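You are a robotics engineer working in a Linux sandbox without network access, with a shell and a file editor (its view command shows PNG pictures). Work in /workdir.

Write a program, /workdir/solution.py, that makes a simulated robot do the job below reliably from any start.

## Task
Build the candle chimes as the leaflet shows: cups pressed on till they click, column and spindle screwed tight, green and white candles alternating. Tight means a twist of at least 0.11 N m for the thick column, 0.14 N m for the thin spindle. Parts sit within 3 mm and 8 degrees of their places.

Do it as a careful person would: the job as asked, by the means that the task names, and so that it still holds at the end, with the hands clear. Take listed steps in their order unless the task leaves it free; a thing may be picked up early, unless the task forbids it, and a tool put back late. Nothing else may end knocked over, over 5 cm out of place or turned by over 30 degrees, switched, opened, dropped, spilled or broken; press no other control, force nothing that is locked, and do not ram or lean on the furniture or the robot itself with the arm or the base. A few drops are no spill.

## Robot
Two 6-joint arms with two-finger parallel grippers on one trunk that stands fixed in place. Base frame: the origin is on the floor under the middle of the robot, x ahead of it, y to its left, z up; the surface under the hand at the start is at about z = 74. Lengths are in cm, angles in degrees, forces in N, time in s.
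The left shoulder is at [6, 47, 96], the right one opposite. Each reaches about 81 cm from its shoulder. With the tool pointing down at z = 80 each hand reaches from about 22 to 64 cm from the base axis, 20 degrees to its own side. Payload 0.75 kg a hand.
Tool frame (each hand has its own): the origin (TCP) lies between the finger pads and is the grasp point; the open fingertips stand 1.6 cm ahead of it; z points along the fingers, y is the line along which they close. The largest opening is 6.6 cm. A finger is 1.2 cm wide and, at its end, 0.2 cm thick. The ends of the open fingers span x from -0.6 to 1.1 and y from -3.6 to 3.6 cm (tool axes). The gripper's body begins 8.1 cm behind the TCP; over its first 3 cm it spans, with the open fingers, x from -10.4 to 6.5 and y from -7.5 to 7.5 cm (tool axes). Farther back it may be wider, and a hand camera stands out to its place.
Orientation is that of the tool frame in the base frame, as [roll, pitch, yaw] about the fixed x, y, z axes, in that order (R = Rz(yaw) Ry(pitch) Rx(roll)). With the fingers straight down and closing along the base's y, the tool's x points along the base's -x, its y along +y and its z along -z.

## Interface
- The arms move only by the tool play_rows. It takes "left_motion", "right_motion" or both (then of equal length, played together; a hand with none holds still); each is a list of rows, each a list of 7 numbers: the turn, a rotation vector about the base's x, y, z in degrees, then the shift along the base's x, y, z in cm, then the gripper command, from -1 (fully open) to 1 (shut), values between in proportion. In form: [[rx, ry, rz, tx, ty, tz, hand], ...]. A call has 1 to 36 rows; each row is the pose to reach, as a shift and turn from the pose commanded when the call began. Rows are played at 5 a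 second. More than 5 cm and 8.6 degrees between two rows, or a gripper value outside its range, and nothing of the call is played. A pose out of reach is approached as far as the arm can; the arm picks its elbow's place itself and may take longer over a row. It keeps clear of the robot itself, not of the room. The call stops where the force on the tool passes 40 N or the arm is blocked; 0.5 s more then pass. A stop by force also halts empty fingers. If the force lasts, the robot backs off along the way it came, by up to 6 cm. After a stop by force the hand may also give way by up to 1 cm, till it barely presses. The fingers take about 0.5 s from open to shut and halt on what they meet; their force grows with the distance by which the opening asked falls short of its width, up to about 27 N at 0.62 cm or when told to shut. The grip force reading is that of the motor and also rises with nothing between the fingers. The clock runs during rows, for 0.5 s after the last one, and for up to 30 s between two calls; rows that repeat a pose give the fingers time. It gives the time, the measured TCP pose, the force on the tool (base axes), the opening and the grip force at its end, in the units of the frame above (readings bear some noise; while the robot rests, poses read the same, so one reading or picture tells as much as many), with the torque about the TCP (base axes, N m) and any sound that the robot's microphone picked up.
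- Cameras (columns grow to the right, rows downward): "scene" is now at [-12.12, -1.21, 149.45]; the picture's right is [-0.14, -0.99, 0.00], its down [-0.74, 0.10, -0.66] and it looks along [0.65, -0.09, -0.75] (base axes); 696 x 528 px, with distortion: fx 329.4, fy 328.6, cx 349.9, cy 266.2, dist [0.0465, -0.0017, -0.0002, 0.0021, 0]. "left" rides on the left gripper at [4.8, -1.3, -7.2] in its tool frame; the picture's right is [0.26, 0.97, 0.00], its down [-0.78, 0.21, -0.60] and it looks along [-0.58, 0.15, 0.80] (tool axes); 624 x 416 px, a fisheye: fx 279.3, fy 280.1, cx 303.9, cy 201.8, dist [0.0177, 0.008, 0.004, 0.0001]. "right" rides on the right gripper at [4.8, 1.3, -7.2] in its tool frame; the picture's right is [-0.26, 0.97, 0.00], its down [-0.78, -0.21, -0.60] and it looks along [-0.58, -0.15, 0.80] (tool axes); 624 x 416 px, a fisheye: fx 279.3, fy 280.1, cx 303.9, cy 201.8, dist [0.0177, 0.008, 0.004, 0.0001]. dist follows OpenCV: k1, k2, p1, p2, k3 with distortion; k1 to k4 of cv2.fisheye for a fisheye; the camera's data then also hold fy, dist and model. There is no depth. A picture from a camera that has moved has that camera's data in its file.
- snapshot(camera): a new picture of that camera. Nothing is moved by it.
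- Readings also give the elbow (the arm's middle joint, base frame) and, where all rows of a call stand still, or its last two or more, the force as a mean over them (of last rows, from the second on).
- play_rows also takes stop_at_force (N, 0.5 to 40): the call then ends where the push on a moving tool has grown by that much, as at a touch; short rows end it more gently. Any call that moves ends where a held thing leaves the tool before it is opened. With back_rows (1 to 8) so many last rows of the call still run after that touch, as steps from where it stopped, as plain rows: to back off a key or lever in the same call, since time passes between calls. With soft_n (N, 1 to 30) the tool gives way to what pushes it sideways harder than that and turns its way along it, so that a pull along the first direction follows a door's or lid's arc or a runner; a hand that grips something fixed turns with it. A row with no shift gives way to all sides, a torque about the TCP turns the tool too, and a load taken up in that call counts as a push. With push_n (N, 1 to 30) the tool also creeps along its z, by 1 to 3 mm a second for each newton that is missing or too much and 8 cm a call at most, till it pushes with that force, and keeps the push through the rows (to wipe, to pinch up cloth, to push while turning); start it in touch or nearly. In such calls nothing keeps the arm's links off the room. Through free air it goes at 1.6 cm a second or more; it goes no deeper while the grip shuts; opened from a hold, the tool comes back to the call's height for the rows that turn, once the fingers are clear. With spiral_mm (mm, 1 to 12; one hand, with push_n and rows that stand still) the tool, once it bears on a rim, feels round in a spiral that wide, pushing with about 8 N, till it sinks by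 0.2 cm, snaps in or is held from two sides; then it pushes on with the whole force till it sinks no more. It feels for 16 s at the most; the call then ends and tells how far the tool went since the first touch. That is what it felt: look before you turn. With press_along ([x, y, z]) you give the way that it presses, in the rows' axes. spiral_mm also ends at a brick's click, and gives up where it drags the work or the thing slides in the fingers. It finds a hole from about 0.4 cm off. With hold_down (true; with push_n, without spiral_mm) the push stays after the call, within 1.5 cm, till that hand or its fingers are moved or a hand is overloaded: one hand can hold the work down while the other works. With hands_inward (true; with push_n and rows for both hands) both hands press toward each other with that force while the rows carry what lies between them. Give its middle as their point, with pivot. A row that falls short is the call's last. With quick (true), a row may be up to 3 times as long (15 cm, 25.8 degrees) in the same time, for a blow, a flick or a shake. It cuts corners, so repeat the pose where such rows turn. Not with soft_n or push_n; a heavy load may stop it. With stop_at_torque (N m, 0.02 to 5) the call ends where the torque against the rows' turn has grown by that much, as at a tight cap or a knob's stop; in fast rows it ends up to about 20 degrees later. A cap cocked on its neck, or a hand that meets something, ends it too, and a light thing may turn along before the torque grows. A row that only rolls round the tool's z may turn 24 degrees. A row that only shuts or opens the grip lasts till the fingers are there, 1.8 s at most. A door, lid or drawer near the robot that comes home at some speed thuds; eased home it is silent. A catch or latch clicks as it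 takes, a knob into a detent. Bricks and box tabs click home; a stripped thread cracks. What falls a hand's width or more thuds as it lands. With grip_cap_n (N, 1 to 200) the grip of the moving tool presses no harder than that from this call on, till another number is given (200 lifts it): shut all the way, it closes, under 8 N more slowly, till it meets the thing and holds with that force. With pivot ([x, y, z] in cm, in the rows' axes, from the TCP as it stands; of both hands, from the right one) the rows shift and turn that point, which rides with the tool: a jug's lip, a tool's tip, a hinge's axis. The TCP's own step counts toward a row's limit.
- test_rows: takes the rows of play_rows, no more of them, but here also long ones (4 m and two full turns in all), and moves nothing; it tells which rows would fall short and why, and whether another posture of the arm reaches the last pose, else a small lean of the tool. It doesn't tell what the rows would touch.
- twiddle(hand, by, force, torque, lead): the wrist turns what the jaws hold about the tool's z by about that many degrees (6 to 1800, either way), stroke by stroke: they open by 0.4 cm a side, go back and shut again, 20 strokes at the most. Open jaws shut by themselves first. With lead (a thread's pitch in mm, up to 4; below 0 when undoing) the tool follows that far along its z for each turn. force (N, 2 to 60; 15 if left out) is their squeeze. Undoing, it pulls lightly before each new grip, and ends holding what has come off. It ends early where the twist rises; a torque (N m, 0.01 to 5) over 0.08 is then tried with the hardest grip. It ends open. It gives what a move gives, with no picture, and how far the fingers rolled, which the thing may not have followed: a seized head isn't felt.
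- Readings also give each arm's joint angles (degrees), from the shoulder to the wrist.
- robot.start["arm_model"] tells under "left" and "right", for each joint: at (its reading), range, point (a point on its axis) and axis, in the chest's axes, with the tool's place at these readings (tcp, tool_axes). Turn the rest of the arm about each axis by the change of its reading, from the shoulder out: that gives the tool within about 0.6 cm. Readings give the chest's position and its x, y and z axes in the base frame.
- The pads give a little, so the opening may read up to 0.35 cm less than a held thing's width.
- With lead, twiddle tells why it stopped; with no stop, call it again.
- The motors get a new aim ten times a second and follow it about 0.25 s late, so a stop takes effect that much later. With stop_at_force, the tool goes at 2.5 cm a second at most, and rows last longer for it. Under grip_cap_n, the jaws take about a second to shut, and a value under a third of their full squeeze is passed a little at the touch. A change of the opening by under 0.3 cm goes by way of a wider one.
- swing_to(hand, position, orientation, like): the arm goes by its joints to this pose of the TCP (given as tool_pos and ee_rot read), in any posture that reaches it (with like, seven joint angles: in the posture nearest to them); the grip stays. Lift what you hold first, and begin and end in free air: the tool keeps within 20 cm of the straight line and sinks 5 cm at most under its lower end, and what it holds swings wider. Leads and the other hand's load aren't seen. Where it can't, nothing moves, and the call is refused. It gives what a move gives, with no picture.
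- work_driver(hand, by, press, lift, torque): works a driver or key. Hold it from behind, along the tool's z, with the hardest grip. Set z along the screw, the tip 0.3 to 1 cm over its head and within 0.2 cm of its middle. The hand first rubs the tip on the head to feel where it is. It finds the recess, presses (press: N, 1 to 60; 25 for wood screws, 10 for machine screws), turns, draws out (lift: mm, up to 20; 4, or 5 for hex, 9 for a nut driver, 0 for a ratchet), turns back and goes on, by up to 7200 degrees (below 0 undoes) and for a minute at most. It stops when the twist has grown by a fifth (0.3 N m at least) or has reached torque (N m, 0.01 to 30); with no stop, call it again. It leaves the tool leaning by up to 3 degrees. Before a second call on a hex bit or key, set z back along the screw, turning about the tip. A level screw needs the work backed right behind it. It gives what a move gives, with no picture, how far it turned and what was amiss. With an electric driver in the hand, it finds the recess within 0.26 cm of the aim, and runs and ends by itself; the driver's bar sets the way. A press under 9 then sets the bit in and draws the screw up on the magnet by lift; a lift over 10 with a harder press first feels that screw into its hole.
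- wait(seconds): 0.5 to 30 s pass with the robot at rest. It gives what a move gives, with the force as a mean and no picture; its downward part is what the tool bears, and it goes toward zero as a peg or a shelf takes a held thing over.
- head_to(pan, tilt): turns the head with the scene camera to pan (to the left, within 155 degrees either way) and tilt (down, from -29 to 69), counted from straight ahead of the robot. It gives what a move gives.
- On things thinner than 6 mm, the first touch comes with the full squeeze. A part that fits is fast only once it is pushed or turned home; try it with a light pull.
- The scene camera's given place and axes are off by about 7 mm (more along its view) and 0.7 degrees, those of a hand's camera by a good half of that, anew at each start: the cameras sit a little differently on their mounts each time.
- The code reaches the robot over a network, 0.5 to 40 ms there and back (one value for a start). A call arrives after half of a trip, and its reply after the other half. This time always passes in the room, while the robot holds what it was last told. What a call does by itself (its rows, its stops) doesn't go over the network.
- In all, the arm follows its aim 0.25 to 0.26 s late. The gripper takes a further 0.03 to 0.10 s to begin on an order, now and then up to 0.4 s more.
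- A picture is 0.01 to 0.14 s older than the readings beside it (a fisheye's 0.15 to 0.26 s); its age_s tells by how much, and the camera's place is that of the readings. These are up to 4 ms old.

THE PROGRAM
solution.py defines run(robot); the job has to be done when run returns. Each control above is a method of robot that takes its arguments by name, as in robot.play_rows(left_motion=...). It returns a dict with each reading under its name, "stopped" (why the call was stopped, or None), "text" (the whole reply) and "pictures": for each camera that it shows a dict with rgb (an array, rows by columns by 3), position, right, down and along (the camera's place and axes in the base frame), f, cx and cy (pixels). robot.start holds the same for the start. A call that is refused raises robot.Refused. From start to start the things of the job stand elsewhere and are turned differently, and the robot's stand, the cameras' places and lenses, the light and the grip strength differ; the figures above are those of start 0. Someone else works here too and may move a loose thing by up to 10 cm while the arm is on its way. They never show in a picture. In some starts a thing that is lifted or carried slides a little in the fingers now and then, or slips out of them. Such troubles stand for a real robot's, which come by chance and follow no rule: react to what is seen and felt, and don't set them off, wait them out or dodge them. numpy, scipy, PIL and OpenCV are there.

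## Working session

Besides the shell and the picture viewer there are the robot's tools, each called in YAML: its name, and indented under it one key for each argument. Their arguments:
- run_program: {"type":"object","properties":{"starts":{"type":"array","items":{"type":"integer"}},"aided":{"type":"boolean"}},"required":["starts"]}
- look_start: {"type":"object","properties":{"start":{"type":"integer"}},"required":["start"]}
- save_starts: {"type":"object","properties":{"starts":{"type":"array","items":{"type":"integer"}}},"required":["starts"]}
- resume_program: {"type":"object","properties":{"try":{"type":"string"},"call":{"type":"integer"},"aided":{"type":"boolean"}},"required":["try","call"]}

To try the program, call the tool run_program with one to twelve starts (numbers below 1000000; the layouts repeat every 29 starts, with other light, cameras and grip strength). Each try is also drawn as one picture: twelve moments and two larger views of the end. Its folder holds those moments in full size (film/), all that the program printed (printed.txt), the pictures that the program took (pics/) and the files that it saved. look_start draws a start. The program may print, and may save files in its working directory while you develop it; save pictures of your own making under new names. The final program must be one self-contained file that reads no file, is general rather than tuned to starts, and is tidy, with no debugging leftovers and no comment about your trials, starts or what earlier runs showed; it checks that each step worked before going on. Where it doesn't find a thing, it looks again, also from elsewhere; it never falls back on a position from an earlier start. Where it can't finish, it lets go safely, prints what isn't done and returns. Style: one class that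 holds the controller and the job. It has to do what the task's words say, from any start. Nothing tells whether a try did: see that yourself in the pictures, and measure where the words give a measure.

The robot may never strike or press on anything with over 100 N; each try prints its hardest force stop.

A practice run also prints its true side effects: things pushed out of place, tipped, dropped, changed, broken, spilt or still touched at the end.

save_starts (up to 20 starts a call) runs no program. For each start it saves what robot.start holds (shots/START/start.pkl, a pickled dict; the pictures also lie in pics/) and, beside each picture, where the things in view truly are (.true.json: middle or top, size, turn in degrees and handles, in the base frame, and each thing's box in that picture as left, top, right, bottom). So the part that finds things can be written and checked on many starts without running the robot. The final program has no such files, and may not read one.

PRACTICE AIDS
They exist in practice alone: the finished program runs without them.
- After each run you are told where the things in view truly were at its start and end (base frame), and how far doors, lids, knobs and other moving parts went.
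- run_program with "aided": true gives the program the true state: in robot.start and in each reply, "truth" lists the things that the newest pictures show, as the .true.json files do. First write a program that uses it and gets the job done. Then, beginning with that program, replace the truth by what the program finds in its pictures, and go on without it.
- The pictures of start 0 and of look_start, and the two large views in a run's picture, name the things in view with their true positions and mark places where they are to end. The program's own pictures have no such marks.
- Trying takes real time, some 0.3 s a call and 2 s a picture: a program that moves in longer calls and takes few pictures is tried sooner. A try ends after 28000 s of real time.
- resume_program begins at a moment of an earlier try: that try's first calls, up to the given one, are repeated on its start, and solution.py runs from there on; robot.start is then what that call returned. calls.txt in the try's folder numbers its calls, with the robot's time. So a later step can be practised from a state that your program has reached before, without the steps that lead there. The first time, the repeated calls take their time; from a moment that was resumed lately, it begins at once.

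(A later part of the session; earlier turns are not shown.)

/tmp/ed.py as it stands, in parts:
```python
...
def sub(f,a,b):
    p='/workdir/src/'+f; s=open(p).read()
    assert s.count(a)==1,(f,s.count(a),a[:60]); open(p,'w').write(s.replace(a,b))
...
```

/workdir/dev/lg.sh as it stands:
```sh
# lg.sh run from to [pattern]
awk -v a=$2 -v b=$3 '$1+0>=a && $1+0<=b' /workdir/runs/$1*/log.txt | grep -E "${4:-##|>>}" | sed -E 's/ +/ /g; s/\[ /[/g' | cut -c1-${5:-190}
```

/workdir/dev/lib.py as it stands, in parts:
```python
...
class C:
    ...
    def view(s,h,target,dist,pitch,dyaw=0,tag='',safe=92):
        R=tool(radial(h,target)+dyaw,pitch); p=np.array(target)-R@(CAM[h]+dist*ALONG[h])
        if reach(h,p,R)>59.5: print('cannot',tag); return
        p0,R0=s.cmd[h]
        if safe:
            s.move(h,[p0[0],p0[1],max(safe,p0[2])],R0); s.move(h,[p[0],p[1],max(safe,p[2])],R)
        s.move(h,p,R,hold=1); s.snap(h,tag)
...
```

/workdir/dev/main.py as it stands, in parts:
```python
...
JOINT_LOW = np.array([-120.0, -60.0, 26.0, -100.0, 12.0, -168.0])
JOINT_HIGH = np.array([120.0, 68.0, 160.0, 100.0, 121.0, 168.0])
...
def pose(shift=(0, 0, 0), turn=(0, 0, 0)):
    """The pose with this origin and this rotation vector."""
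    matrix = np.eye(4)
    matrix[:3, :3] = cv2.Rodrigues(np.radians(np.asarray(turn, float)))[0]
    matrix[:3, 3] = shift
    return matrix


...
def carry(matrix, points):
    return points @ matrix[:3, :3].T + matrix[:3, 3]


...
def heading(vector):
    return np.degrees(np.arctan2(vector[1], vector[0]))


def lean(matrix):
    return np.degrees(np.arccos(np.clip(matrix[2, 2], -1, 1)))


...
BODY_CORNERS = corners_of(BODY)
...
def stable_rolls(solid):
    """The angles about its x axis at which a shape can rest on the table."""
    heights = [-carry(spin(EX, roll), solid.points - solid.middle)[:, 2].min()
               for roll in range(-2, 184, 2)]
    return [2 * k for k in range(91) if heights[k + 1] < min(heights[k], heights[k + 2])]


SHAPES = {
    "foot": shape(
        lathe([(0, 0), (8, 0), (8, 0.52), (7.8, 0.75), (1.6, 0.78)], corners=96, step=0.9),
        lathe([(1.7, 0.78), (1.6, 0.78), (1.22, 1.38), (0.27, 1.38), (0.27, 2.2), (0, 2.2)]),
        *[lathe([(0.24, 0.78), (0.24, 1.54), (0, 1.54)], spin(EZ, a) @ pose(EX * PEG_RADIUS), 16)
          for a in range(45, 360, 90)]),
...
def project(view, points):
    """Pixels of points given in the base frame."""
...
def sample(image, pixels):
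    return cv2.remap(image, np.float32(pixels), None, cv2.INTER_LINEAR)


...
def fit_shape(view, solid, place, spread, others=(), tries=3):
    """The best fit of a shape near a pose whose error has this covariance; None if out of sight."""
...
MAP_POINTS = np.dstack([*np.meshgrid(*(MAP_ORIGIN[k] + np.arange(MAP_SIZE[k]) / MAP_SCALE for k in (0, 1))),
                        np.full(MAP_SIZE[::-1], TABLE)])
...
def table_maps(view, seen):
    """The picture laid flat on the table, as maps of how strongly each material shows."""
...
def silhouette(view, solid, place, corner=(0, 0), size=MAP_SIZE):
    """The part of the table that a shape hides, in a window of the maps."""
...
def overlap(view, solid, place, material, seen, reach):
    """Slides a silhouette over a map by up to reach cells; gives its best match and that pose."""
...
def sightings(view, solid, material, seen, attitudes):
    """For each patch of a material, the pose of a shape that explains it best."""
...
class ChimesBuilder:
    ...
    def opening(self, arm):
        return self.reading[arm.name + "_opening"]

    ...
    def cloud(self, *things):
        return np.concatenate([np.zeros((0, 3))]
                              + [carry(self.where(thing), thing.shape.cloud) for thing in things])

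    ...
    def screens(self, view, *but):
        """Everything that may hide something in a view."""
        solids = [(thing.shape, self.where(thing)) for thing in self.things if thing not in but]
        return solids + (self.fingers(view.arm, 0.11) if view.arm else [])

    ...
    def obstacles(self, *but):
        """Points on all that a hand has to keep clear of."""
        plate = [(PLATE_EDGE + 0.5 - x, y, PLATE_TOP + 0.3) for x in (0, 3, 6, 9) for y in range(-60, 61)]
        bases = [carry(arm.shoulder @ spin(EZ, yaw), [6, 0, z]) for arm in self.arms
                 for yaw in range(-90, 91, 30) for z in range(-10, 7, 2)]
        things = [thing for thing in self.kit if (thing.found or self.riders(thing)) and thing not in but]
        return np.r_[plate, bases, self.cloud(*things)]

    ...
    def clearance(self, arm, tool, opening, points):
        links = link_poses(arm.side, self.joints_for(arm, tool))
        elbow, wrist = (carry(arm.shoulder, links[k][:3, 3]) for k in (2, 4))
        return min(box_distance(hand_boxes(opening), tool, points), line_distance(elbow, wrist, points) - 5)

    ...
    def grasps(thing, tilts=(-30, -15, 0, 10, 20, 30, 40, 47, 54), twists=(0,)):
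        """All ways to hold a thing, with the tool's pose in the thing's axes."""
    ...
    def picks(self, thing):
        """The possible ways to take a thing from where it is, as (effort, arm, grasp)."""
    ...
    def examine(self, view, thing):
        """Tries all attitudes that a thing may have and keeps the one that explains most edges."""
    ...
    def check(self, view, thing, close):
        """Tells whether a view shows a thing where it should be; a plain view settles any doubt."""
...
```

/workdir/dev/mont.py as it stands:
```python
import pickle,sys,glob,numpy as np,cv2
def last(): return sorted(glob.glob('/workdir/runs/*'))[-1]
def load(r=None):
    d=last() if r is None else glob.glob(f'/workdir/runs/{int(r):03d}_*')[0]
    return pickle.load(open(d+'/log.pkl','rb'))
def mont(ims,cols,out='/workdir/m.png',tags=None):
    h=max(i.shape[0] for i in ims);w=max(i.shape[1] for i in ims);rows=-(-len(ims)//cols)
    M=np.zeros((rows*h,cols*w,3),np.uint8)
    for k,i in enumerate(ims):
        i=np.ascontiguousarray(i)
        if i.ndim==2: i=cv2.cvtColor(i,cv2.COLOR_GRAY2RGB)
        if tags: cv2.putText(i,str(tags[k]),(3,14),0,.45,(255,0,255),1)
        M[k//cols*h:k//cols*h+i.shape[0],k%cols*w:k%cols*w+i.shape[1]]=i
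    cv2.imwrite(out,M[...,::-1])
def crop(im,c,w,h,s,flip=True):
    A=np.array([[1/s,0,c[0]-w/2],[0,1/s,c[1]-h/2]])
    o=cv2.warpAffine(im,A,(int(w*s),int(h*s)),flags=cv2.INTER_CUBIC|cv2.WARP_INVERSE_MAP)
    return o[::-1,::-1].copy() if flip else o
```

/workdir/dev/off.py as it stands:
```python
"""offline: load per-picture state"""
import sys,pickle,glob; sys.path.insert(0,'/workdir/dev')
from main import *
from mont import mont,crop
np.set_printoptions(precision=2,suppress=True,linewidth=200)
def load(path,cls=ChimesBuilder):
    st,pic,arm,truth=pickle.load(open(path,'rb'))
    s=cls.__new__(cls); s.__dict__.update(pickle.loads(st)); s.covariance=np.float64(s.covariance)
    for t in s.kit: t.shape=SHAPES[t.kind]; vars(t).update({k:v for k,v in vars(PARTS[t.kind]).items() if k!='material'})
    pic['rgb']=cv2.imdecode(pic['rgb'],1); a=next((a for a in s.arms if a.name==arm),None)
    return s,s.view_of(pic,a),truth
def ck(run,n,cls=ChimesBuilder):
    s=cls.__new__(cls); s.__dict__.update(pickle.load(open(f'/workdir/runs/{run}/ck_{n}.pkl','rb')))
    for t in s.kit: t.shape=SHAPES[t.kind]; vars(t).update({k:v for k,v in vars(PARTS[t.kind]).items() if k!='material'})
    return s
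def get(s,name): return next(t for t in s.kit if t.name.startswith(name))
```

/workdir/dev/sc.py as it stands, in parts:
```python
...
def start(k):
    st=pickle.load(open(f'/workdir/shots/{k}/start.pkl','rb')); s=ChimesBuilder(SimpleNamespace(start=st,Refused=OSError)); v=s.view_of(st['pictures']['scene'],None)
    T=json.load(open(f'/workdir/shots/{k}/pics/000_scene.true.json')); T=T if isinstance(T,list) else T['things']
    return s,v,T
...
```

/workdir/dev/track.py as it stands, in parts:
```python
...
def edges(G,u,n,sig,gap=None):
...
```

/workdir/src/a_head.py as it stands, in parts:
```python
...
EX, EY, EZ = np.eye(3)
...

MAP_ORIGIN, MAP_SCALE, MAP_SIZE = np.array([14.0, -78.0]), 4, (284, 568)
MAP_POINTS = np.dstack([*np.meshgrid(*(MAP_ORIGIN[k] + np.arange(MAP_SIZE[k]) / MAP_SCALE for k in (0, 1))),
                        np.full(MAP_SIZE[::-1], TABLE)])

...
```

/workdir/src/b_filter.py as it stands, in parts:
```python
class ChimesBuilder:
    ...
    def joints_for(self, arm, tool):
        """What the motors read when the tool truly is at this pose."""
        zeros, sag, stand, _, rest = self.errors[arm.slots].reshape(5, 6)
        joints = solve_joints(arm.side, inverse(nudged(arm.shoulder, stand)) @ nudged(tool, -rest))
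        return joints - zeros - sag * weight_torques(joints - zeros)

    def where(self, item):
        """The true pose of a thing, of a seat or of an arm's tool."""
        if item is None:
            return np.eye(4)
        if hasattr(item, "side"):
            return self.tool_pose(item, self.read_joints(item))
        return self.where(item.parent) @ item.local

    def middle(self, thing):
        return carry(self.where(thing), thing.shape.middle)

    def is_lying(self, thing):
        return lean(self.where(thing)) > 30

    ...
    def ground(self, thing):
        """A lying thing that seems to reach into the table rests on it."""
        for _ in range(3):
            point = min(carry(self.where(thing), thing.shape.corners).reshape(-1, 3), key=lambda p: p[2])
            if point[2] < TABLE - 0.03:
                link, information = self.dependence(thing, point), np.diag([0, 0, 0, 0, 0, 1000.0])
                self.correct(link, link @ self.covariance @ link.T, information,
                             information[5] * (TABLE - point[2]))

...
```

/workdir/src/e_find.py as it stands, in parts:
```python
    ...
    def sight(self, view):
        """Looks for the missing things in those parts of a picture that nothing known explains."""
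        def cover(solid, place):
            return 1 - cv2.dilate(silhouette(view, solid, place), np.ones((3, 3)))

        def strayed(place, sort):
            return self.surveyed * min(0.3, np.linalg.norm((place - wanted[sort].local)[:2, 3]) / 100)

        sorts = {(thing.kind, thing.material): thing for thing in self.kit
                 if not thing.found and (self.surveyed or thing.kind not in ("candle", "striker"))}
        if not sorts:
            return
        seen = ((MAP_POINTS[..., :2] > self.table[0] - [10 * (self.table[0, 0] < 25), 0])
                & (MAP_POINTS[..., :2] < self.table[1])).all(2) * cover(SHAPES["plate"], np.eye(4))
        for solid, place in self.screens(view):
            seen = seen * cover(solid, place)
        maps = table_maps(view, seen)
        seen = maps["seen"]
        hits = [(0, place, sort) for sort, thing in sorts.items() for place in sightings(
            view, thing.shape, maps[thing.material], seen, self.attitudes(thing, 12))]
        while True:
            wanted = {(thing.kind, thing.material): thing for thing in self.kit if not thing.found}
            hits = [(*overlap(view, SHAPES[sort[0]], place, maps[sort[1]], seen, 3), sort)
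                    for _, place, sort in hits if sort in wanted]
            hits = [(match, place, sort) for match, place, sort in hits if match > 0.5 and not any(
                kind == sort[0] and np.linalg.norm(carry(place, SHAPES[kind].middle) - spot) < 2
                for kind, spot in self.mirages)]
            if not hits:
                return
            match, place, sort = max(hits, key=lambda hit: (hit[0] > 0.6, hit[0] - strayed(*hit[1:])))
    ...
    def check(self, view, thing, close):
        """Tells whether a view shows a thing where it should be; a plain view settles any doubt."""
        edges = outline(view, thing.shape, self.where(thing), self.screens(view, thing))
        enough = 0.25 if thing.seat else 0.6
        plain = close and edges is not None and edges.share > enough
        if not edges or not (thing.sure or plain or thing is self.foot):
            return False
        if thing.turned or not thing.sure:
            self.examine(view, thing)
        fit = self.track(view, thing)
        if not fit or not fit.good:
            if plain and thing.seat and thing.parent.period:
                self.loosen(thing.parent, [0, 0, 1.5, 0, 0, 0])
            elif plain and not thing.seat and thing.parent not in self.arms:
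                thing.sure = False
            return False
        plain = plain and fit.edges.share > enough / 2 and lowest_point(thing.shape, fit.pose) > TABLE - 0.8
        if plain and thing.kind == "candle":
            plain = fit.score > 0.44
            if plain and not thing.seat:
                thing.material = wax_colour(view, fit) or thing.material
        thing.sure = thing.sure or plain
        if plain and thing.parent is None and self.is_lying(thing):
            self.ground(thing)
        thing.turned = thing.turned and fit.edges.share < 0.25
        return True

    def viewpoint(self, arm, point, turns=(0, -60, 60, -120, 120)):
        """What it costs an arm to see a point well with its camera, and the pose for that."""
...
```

View /workdir/m.png

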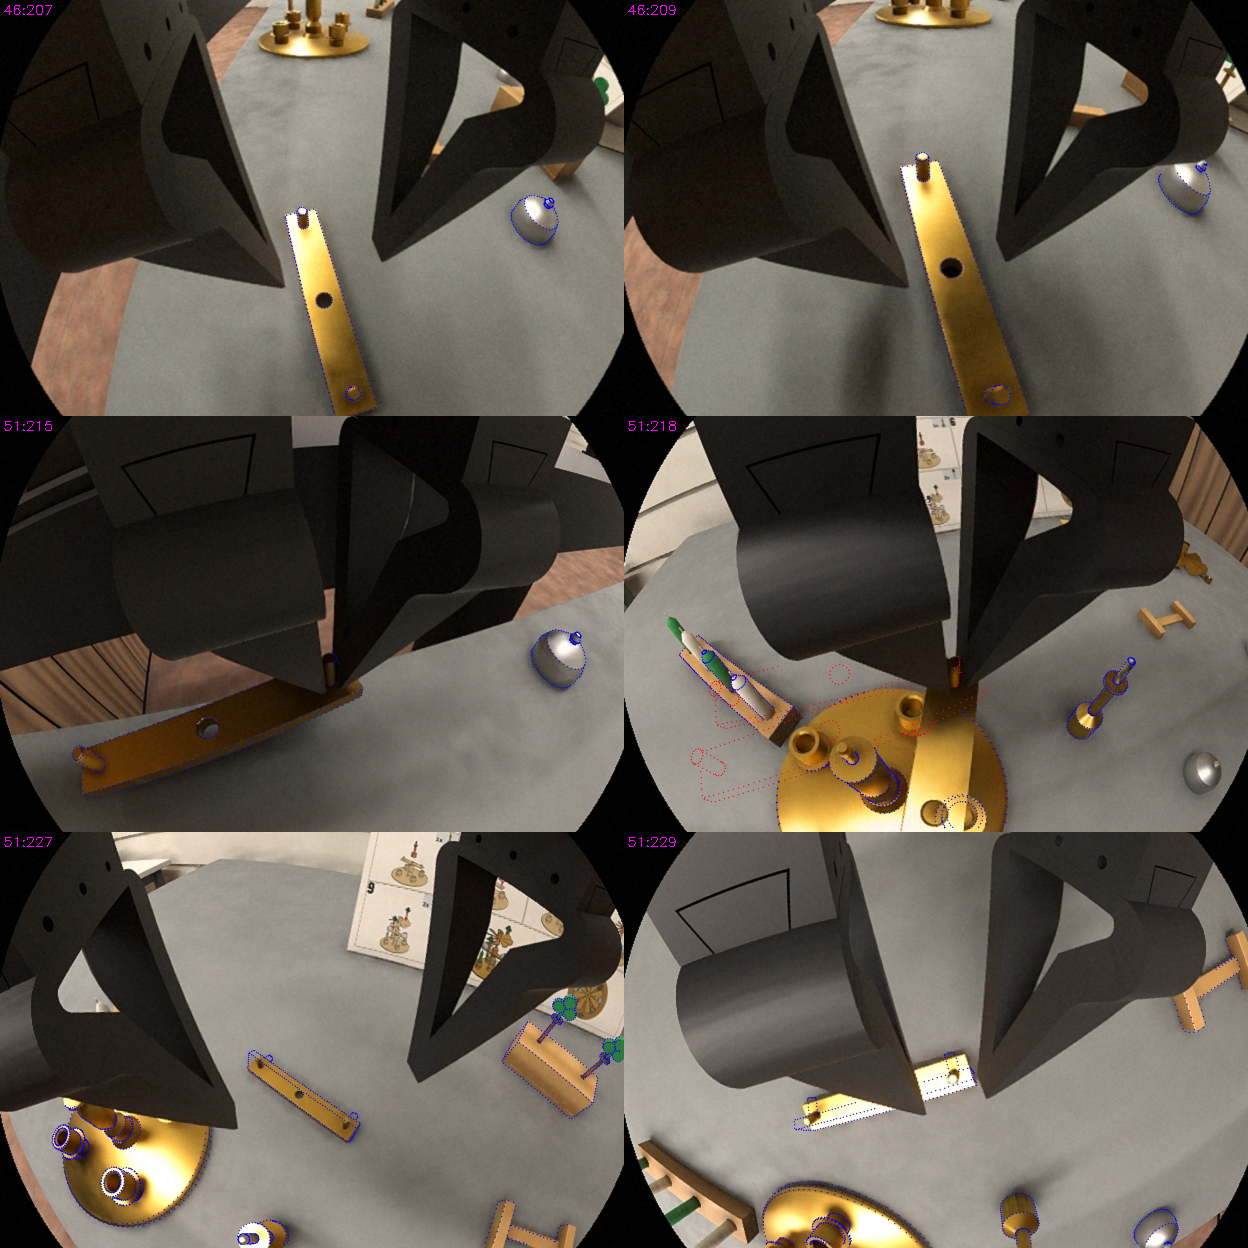

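```bash
cd /workdir; export OMP_NUM_THREADS=1; ls runs/040_start52/ck_4* runs/040_start50/ck_3[5-9]*; cat > dev/t17.py <<'E'
from off import *
s,v,tr=load('/workdir/runs/040_start51/ov/0227.pkl')
t=get(s,'bar'); print(s.middle(t),lean(s.where(t)),t.sure, stable_rolls(t.shape))
m=s.match; R=[]
def mm(view,item,solid,place,*a):
    f=m(view,item,solid,place,*a)
    if f and item is t: R.append((round(f.score,2),round(f.weight),round(f.surprise),round(lean(place)),round(heading(place[:2,0])),round(lean(f.pose))))
    return f
s.match=mm; s.examine(v,t); print(sorted(R)[::-1][:6]); print(sorted(r for r in R if r[3]==0)[::-1][:3])
for run,n,nm in(('040_start52',410,'bell 1'),('040_start50',393,'bell 2')):
    s=ck(run,n); t=get(s,nm); P=s.picks(t); print(s.middle(t),len(P),[(a.name[0],g.tilt,round(float(e),1)) for e,a,g in P[:5]])
    arm=s.arms[1]; pts=s.obstacles(t); k=0
    for g in s.grasps(t,range(-41,55,6)):
        T=s.where(t)@g.pose; j=s.joints_for(arm,T); c=s.clearance(arm,T,4.85,pts[pts[:,2]>74.4])
        mg=np.minimum(j-JOINT_LOW,JOINT_HIGH-j).min()
        if c>0 and mg>-6 and k<8: k+=1; print(' ',g.tilt,j.round(),'%.1f'%c,'body %.1f'%carry(T,BODY_CORNERS)[:,2].min(), carry(T,BODY_CORNERS)[:,1].min().round())
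print(pickle.load(open('/workdir/shots/0/start.pkl','rb'))['arm_model']['right']['range'])
E
python3 dev/t17.py
```

```text
runs/040_start50/ck_353.pkl
runs/040_start50/ck_369.pkl
runs/040_start50/ck_393.pkl
runs/040_start52/ck_410.pkl
runs/040_start52/ck_425.pkl
[43.23 -9.57 75.16] 118.00000000000001 False [0, 118, 180]
[(np.float64(0.71), 57, 4, 0, 90, 2), (np.float64(0.66), 55, 5, 0, 70, 3), (np.float64(0.65), 78, 9, 118, 100, 113), (np.float64(0.65), 75, 21, 118, 110, 113), (np.float64(0.65), 54, 1, 0, 80, 3), (np.float64(0.63), 76, 1, 118, 84, 111)]
[(np.float64(0.71), 57, 4, 0, 90, 2), (np.float64(0.66), 55, 5, 0, 70, 3), (np.float64(0.65), 54, 1, 0, 80, 3)]
[54.56 26.17 75.52] 0 []
[ 47.88 -41.06  75.13] 0 []
[[-175.0, 175.0], [-104.0, 70.0], [0.0, 0.0], [2.0, 178.0], [-175.0, 175.0], [-105.0, 126.0], [-175.0, 175.0]]
```

```bash
cd /workdir; export OMP_NUM_THREADS=1; sh dev/lg.sh 040_start52 0 425 '(fit ok.*bell 1|sight|lose)' 150 | awk 'NR<14 || NR>22' | head -40; sh dev/lg.sh 040_start50 353 400 '(fit ok.*bell 2|sight|lose)' 150
```

```text
5 ## sight 4s foot[24. 19.]0 cup[43. 36.]0 cup[24. 42.]0 cup[42. 21.]0 cup[26. 3.]0 bar[26. -8.]0 spindle[23. -21.]0 bell[55. 27.]0 bell[30. -29.]0 ca
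7 ## sight 0s column[22. 35.]0 t=24
22 fit ok sc 0.39 sur 5.9 vis 1.00 d 31 [-0.01 -0.04 -0.2 0.34 -1.31 0.09] bell 1 est [57.11 26.15 75.34] yaw 0.0 lean 0.0 | true [31.6, -29.0, 75.3] 
28 ## lose bell 1 est [56.96 26.14 75.34] yaw 0.0 lean 0.0 | true [31.6, -29.0, 75.3] 30.0 0 t=74
31 ## sight 0s bell[51. -15.]0 t=85
35 ## lose bell 1 est [51.32 -14.72 75.34] yaw 0.0 lean 0.0 | true [31.6, -29.0, 75.3] 30.0 0 t=96
38 ## sight 0s bell[20. -6.]0 t=104
42 ## lose bell 1 est [20.42 -6.04 75.34] yaw 0.0 lean 0.0 | true [31.6, -29.0, 75.3] 30.0 0 t=113
46 ## sight 0s bell[46. 34.]0 t=128
51 ## lose bell 1 est [45.85 33.82 75.34] yaw 0.0 lean 0.0 | true [31.6, -29.0, 75.3] 30.0 0 t=138
53 ## sight 0s bell[46. 40.]0 t=143
57 ## lose bell 1 est [45.78 39.72 75.34] yaw 0.0 lean 0.0 | true [31.6, -29.0, 75.3] 30.0 0 t=150
60 ## sight 0s bell[20. -10.]0 t=160
93 ## sight 0s bell[21. 38.]0 t=239
95 fit ok sc 0.51 sur 9.8 vis 0.40 d 23 [-0.01 -0.01 0. 0.91 -1.24 -0.06] bell 1 est [21.85 37.04 75.34] yaw 0.0 lean 0.0 | true [31.6, -29.0, 75.3] 3
199 ## lose bell 1 est [21.81 37.04 75.34] yaw 0.0 lean 0.0 | true [31.6, -29.0, 75.3] 30.0 0 t=406
201 ## sight 1s bell[21. 24.]136 t=409
206 ## lose bell 1 est [20.98 24.18 75.11] yaw -48.0 lean 136.0 | true [31.6, -29.0, 75.3] 30.0 0 t=421
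210 ## sight 2s bell[55. 27.]136 t=436
212 fit ok sc 0.38 sur 5.0 vis 0.74 d 22 [-1.28 9.87 -1.13 -0.55 -0.8 0.29] bell 1 est [54.56 26.21 75.52] yaw -73.2 lean 126.2 | true [31.6, -29.0, 7
410 ## lose bell 1 est [54.56 26.17 75.52] yaw -73.3 lean 126.2 | true [34.2, -0.4, 83.6] 0.0 0 t=750
413 ## sight 1s bell[57. 21.]136 t=764
417 ## lose bell 1 est [57.33 20.99 75.11] yaw -60.0 lean 136.0 | true [34.2, -0.4, 83.6] 0.0 0 t=772
420 ## sight 2s bell[55. 27.]136 t=785
422 fit ok sc 0.38 sur 5.2 vis 0.75 d 22 [1.79 12.4 -4.53 -0.24 -0.72 0.24] bell 1 est [54.55 26.15 75.51] yaw -65.2 lean 125.5 | true [34.2, -0.4, 83
356 ## lose bell 2 est [28.49 -50. 75.34] yaw 0.0 lean 0.0 | true [28.5, -56.6, 75.3] -89.0 0 t=614
360 ## sight 1s bell[26. -57.]136 t=622
364 ## lose bell 2 est [25.53 -56.7 75.11] yaw -48.0 lean 136.0 | true [28.5, -56.6, 75.3] -89.0 0 t=631
367 ## sight 2s bell[48. -43.]136 t=640
369 fit ok sc 0.49 sur 8.2 vis 0.57 d 21 [0.3 2.56 -0.18 -0.31 1.49 0.04] bell 2 est [47.9 -41.05 75.09] yaw 79.8 lean 138.6 | true [28.5, -56.6, 75.3
393 ## lose bell 2 est [47.88 -41.06 75.13] yaw 79.8 lean 138.3 | true [34.7, -0.5, 83.6] 69.0 0 t=688
395 ## sight 1s bell[49. -43.]136 t=696
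397 fit ok sc 0.36 sur 5.1 vis 0.56 d 22 [-7.64 4.1 -2.23 -0.04 0.97 0.1 ] bell 2 est [48.94 -41.95 75.33] yaw -2.5 lean 128.2 | true [34.7, -0.5, 83.
```

```bash
cd /workdir; export OMP_NUM_THREADS=1; grep -n "^def refine" -A42 src/a_head.py | cut -d- -f2-; cat > dev/bellset.py <<'E'
from off import *
import main,random,time
random.seed(2); out=[]
runs=sorted(glob.glob('/workdir/runs/03[27]_*')+glob.glob('/workdir/runs/04*')+glob.glob('/workdir/runs/039_*'))[int(sys.argv[1])::2]
for run in runs:
    F=sorted(glob.glob(run+'/ov/*.pkl')); F=[f for f in F if int(f[-8:-4])<430]; random.shuffle(F); k=0
    for p in F:
        if k>=16: break
        try: s,v,tr=load(p)
        except Exception: continue
        if not v.arm or v.pose[2,3]<88 or s.load(v.arm) or s.table is None or s.opening(v.arm)<4.7: continue
        k+=1
        calls=None
        B=[np.array(t['centre']) for t in tr or [] if t['name']=='bell']
        B+= [s.middle(t) for t in s.things if t.kind=='bell' and t.sure and run[-2:] not in('52','50','31')]
        for t in s.things:
            if t.kind=='bell' and not t.seat: t.found=False
        for t in s.things:
            if np.linalg.norm(s.middle(t)-v.pose[:3,3])<38: s.check(v,t,False)
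        cover=lambda solid,place: 1-cv2.dilate(silhouette(v,solid,place),np.ones((3,3)))
        seen=((MAP_POINTS[...,:2]>s.table[0]-[10*(s.table[0,0]<25),0])&(MAP_POINTS[...,:2]<s.table[1])).all(2)*cover(SHAPES['plate'],np.eye(4))
        for a in s.screens(v): seen=seen*cover(*a)
        maps=table_maps(v,seen); sh=SHAPES['bell']; others=s.screens(v)+[(SHAPES['plate'],np.eye(4))]
        for place in sightings(v,sh,maps['steel'],maps['seen'],[(0,0)]):
            mt,place=overlap(v,sh,place,maps['steel'],maps['seen'],3)
            f=fit_shape(v,sh,place,np.diag([.5,.5,.1,.7,.7,.15])**2,others)
            if not f: continue
            m=carry(f.pose,sh.middle); d=min([np.linalg.norm((m-b)[:2]) for b in B],default=99)
            c=project(v,m[None])[0]; P=project(v,carry(f.pose,f.edges.points[f.edges.rim])); r=np.linalg.norm(P-c,axis=1).max()
            im=cv2.resize(cv2.getRectSubPix(v.rgb,(int(4*r),)*2,tuple(map(float,c))),(48,48))
            gap=np.linalg.norm(s.cloud(*s.things)-m,axis=1).min()
            out.append(dict(run=run[-11:],n=p[-8:-4],d=d,mt=mt,sc=f.score,sh=f.edges.share,dist=np.linalg.norm(m-v.pose[:3,3]),gap=gap,im=im,m=m,
               inner=sample(v.rgb,np.concatenate([c+(P-c)*q for q in(.2,.4,.6,.8)])[None])[0],outer=sample(v.rgb,np.concatenate([c+(P-c)*q for q in(1.5,1.9)])[None])[0]))
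pickle.dump(out,open(f'/tmp/bell{sys.argv[1]}.pkl','wb')); print(len(out),sum(o['d']<1.5 for o in out))
E
timeout 570 python3 dev/bellset.py 0 & timeout 570 python3 dev/bellset.py 1; wait
```

```text
484:def refine(view, solid, place, spread, others, twist, widths):
    """Pulls a shape onto the picture's edges, from a first twist and with narrowing reach."""
    for step, width in enumerate(widths):
        if step % 3 == 0:
            edges = outline(view, solid, nudged(place, twist), others)
            if edges is None:
                return None
            normals, tangents = np.float32(edges.normals), np.float32(edges.normals[:, ::-1] * [1, -1])
            apart, aside = (way @ np.float32(edges.pixels.T) for way in (normals, tangents))
            apart, aside = apart - np.diag(apart)[:, None], aside - np.diag(aside)[:, None]
            beside = (abs(aside) < 3) & (abs(normals @ normals.T) > 0.85)
            inner = np.where(beside & (apart < -0.7), apart, -99).max(1)
            outer = np.where(beside & (apart > 0.7), apart, 99).min(1)
            weights = edges.weights * np.where(np.minimum(-inner, outer) < 2.8, 0.4 * (outer > 20), 1)
        pixels, motion = pixel_motion(view, edges.points, nudged(place, twist))
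        slack = 2 * max(0, width - 1.5)
        offset, clear = nearest_edges(view, pixels, edges.normals, width,
                                      (inner / 2 - slack, outer / 2 + slack), solid.contrast)
        rows = np.einsum("ni,nij->nj", edges.normals, motion)
        wanted = offset + rows @ twist
        for _ in range(3):
            trust = weights * clear / (1 + ((wanted - rows @ twist) / (0.6 * width)) ** 2)
            trust *= 2.0 / width ** 2
            information, pull = rows.T @ (rows * trust[:, None]), rows.T @ (trust * wanted)
            twist = np.linalg.solve(np.eye(6) + spread @ information, spread @ pull)
    matched = weights @ (clear * (abs(wanted - rows @ twist) < 1.2))
    return SimpleNamespace(twist=twist, pose=nudged(place, twist), information=information,
                           pull=pull, score=matched / (weights.sum() + 1), weight=weights.sum(),
                           edges=edges, moved=abs(rows @ twist).mean(),
                           surprise=twist @ np.linalg.solve(spread + 1e-9 * np.eye(6), twist))


def fit_shape(view, solid, place, spread, others=(), tries=3):
    """The best fit of a shape near a pose whose error has this covariance; None if out of sight."""
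    edges = outline(view, solid, place, others)
    if edges is None:
        return None
    twists, pitch = likely_twists(view, edges, place, spread, tries)
    widths = np.geomspace(1.5 * pitch, 1.2, 6 if pitch < 2.5 else 9)
    fits = [refine(view, solid, place, spread, others, twist, widths) for twist in twists]
    return max(filter(None, fits), key=lambda fit: fit.score - 0.003 * fit.surprise, default=None)

Traceback (most recent call last):
  File "/workdir/dev/bellset.py", line 19, in <module>
    if np.linalg.norm(s.middle(t)-v.pose[:3,3])<38: s.check(v,t,False)
                                                    ~~~~~~~^^^^^^^^^^^
  File "/workdir/dev/main.py", line 1364, in check
    if thing.turned or not thing.sure:
       ^^^^^^^^^^^^
AttributeError: 'types.SimpleNamespace' object has no attribute 'turned'
Traceback (most recent call last):
  File "/workdir/dev/bellset.py", line 19, in <module>
    if np.linalg.norm(s.middle(t)-v.pose[:3,3])<38: s.check(v,t,False)
                                                    ~~~~~~~^^^^^^^^^^^
  File "/workdir/dev/main.py", line 1364, in check
    if thing.turned or not thing.sure:
       ^^^^^^^^^^^^
AttributeError: 'types.SimpleNamespace' object has no attribute 'turned'
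```

```bash
cd /workdir; export OMP_NUM_THREADS=1; sed -i 's/^        calls=None/        for t in s.kit: t.turned=False/' dev/bellset.py; timeout 570 python3 dev/bellset.py 0 & timeout 570 python3 dev/bellset.py 1; wait
cat > dev/t17.py <<'E'
from off import *
O=pickle.load(open('/tmp/bell0.pkl','rb'))+pickle.load(open('/tmp/bell1.pkl','rb'))
O=[o for o in O if o['sh']>0.6 and o['dist']<31]
P=[o for o in O if o['d']<1.5]; N=[o for o in O if o['d']>4 and o['sc']>0.3]
P.sort(key=lambda o:o['sc']); N.sort(key=lambda o:-o['sc'])
print(len(P),len(N),np.percentile([o['sc'] for o in P],[2,5,10,25,50]))
def tile(L,n=72):
    T=[]
    for o in L[:n]:
        im=cv2.resize(o['im'][...,::-1],(68,68)); cv2.putText(im,'%.2f'%o['sc'],(0,9),0,.35,(0,0,255)); T.append(im)
    T+=[np.zeros((68,68,3),'u1')]*(n-len(T)); return np.vstack([np.hstack(T[i:i+18]) for i in range(0,n,18)])
cv2.imwrite('/workdir/m.png',np.vstack([tile(P),np.zeros((10,68*18,3),'u1'),tile(N)]))
E
python3 dev/t17.py
```

```text
2151 135
2394 132
154 119 [0.3  0.41 0.46 0.53 0.62]
```

View /workdir/m.png

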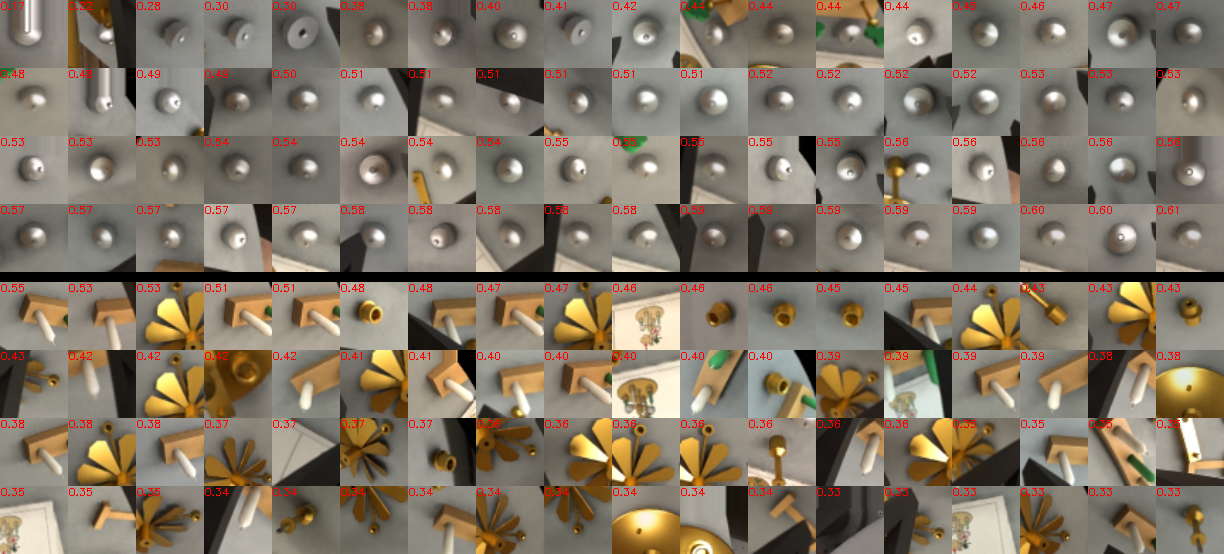

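```bash
cd /workdir; export OMP_NUM_THREADS=1; cat >> dev/t17.py <<'E'
def ft(o):
    c=o['inner']+3.; q=c[:,2]/np.maximum(c[:,0],c[:,1]); lo,hi=np.percentile(q,[12,85]); return lo,lo/hi
P=[o for o in P if o['sc']>.35]; N=[o for o in N if o['sc']>.35]
A=np.array([ft(o) for o in P]); B=np.array([ft(o) for o in N])
print(np.sort(A[:,0])[:8],np.sort(A[:,1])[:10]); print(len(B),[(round(o['sc'],2),np.round(b,2),round(o['gap'],1)) for o,b in zip(N,B) if b[0]>.42 and b[1]>.62])
print(np.percentile([o['mt'] for o in P],[0,2,5,10,25,50]),np.sort([o['gap'] for o in P])[:5])
E
python3 dev/t17.py | sed 's/np.float..//g; s/array//g'
```

```text
154 119 [0.3  0.41 0.46 0.53 0.62]
[0.7  0.7  0.7  0.72 0.73 0.73 0.74 0.74] [0.77 0.77 0.78 0.79 0.79 0.8  0.8  0.8  0.8  0.81]
54 [((0.55), ([0.44, 0.83]), (0.2)), ((0.53), ([0.42, 0.73]), (0.3)), ((0.48), ([0.44, 0.74]), (0.5)), ((0.46), ([0.56, 0.75]), (8.9)), ((0.45), ([0.44, 0.85]), (0.7)), ((0.42), ([0.9 , 0.97]), (3.6)), ((0.4), ([0.45, 0.7 ]), (0.4)), ((0.4), ([0.53, 0.89]), (0.4)), ((0.39), ([0.95, 0.98]), (3.7)), ((0.39), ([0.44, 0.86]), (0.6)), ((0.38), ([0.93, 0.99]), (3.6)), ((0.38), ([0.43, 0.86]), (0.6)), ((0.38), ([0.47, 0.76]), (0.4)), ((0.37), ([0.88, 0.99]), (11.3)), ((0.36), ([0.93, 0.99]), (3.6)), ((0.35), ([0.51, 0.67]), (0.4)), ((0.35), ([0.47, 0.91]), (0.5))]
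[0.63 0.66 0.69 0.72 0.78 0.86] [1.77 3.76 3.76 3.91 3.91]
```

```bash
cd /workdir; export OMP_NUM_THREADS=1; cat > /tmp/e.py <<'E'
import sys; sys.path.insert(0,'/workdir/dev')
from ed import *
sub('a_head.py','''

MAP_ORIGIN, MAP_SCALE''','''

def is_steel(view, fit):
    """Whether a fitted bell is as grey all over as the picture is on the whole."""
    def blueness(colours):
        return (colours[..., 2] + 3.0) / (colours[..., :2].max(-1) + 3.0)

    points = np.concatenate([EZ + (fit.edges.points[fit.edges.rim] - EZ) * k for k in (0.2, 0.4, 0.6, 0.8)])
    inside, whole = sample(view.rgb, project(view, carry(fit.pose, points))[None]), view.rgb[::8, ::8]
    return np.percentile(blueness(inside), 12) > 0.78 * np.median(blueness(whole[whole[..., 1] > 25]))


MAP_ORIGIN, MAP_SCALE''')
sub('e_find.py','''        sorts = {(thing.kind, thing.material): thing for thing in self.kit
                 if not thing.found and''','''        def is_bell(place):
            spread = np.diag([0.5, 0.5, 0.1, 0.7, 0.7, 0.15]) ** 2
            fit = fit_shape(view, SHAPES["bell"], place, spread, self.screens(view))
            return fit and fit.score > 0.27 and fit.edges.share > 0.4 and is_steel(view, fit)

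        sorts = {(thing.kind, thing.material): thing for thing in self.kit
                 if not thing.found and''')
sub('e_find.py','''        while True:
            wanted =''','''        # Any shadow looks like steel on the map, so a hand's camera has to make out a bell's outline too.
        hits = [hit for hit in hits if hit[2][0] != "bell" or not view.arm or is_bell(hit[1])]
        while True:
            wanted =''')
sub('e_find.py','''        thing.sure = thing.sure or plain
''','''        elif plain and thing.kind == "bell" and not thing.parent:
            others = self.cloud(*[item for item in self.things if item is not thing]) - self.middle(thing)
            plain = is_steel(view, fit) and np.linalg.norm(others, axis=1).min(initial=9) > 1.2
        thing.sure = thing.sure or plain
''')
sub('e_find.py','''        if plain and thing.parent is None and self.is_lying(thing):
''','''        if plain and not thing.parent:
''')
sub('b_filter.py','A lying thing that seems','A loose thing that seems')
E
python3 /tmp/e.py; sh dev/build.sh; cat > dev/t17.py <<'E'
from off import *
for run,n,nm,xy in(('040_start52',410,'bell 1',(22.3,-34.5)),('040_start50',393,'bell 2',(20.1,-52.1))):
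    s=ck(run,n); t=get(s,nm); t.local=pose((*xy,74)); P=s.picks(t); print(s.middle(t),len(P),[(a.name[0],g.tilt,round(float(e),1)) for e,a,g in P[:5]],s.table)
    arm=s.arms[1]; pts=s.obstacles(t); k=0
    print([(round(c,1),s.joints_for(a,T).round()) for c,a,T in [s.viewpoint(arm,s.middle(t))] if T is not None])
    for g in s.grasps(t,range(-41,55,6)):
        T=s.where(t)@g.pose; j=s.joints_for(arm,T); c=s.clearance(arm,T,4.85,pts[pts[:,2]>74.4])
        mg=np.minimum(j-JOINT_LOW,JOINT_HIGH-j).min()
        if c>0 and mg>-6 and k<8 and not P: k+=1; print(' ',g.tilt,j.round(),'%.1f'%c,'body %.1f'%carry(T,BODY_CORNERS)[:,2].min(), carry(T,BODY_CORNERS)[:,1].min().round())
E
python3 dev/t17.py; sh dev/lg.sh 040_start56 140 218 '##|>>|fit.*cup 3' 170 | head -24; python3 dev/cl.py 040_start56 146 154 | cut -c1-150
```

```text
[ 22.3  -34.5   75.34] 20 [('r', 10, 0.1), ('r', 20, 0.3), ('r', 20, 0.6), ('r', 30, 0.8), ('r', -30, 0.9)] [[ 23.25 -60.25]
 [ 83.75  62.75]]
[(np.float64(3.1), array([ 54., -21., 148.,  -1.,  53.,  78.]))]
[ 20.1  -52.1   75.34] 2 [('r', -30, 2.5), ('r', -30, 4.6)] [[ 23.5  -77.  ]
 [ 83.75  47.25]]
[(np.float64(3.4), array([ -5., -21., 148.,   2.,  53., 135.]))]
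141 >> ['heard: snap']
141 ## lowered True [0. -0.03 -0.15] F [0.2, -0.2, 17.4] [63.12 44.97 75.66 -2.96 57.36 -101.97] t=274
145 ## left [-0. 0.01 0.01] cup 2 est [30.23 2.19 76.21] yaw 60.5 lean 0.1 | true [30.8, 2.0, 76.2] -51.0 0 t=277
145 ## take left cup 3 tilt 40 w 2.0 [15.61 63. 49.81 -2.29 25.17 -0.93] t=277
147 fit ok sc 0.70 sur 2.4 vis 1.00 d 13 [-0.02 -0.05 -0.01 -0.28 0.19 -0.02] cup 3 est [73.79 29.84 75.4 ] yaw 0.0 lean 0.0 | true [74.5, 29.4, 75.4] 47.0 0
150 fit ok sc 0.65 sur 0.2 vis 1.00 d 11 [0.02 -0.07 -0. -0.03 0.01 0.01] cup 3 est [73.77 29.84 75.4 ] yaw 0.0 lean 0.0 | true [74.5, 29.4, 75.4] 47.0 0
153 ## SAY Trying again: the fingers have missed cup 3.
157 fit BAD sc 0.00 sur 0.0 vis 1.00 d 33 [0. -0. 0. 0.01 0.01 0. ] cup 3 est [73.78 29.83 75.4 ] yaw 0.0 lean 0.0 | true [83.7, 26.6, 75.4] -39.0 0
159 fit BAD sc 0.00 sur 0.0 vis 1.00 d 33 [0. 0. 0. -0.01 0.01 0. ] cup 3 est [73.78 29.81 75.4 ] yaw 0.0 lean 0.0 | true [83.7, 26.6, 75.4] -39.0 0
159 ## lose cup 3 est [73.78 29.81 75.4 ] yaw 0.0 lean 0.0 | true [83.7, 26.6, 75.4] -39.0 0 t=305
164 ## sight 0s cup[82. 27.]66 t=319
168 ## lose cup 3 est [82.25 27.01 75.41] yaw -60.0 lean 66.0 | true [83.7, 26.6, 75.4] -39.0 0 t=329
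185 ## sight 0s cup[76. 3.]104 t=374
190 ## lose cup 3 est [75.88 2.98 75.39] yaw 180.0 lean 104.0 | true [83.7, 26.6, 75.4] -39.0 0 t=393
215 ## SAY Cannot go on: cup 3 is nowhere to be seen.
218 ## SAY Not done: cup 3, column 1, bar 1, spindle 1, bell 1, bell 2, candle 1, candle 2, candle 3, candle 4, wheel 1, striker 1, striker 2.
146 play 286.4 35 [136.13  43.55  28.39  -0.91  -0.09] [74.05 28.67 81.95] [2.7, -2.1, 4.6] 0.01 3.51 
148 play 287.8 4 [-0.25 -0.42 -0.35 -1.63 -0.09] [73.73 28.51 80.18] [1.9, 0.2, 4.1] 0.02 3.51 
149 play 289.1 4 [ 0.01  0.46  0.29 -1.11 -0.09] [73.85 28.76 78.67] [-15.9, 4.2, 4.8] -0.01 3.51 
151 play 291.0 5 [-0.26 -0.41 -0.36 -1.24 -0.09] [73.63 28.56 77.62] [-14.0, 4.4, 3.1] 0.0 3.51 
152 play 291.9 2 [0.06 0.37 0.18 1.34 1.  ] [73.6  28.56 77.49] [9.1, -3.4, -1.4] 0.03 0.0 
153 play 292.8 2 [ 0.1  -0.03 -0.   -0.13 -0.09] [73.63 28.55 77.52] [2.9, -1.5, -0.6] -0.01 3.6 
154 play 293.7 2 [-0.    0.03 -0.01  0.03 -0.09] [73.58 28.57 77.51] [-12.1, 3.1, 0.3] 0.02 3.6 
```

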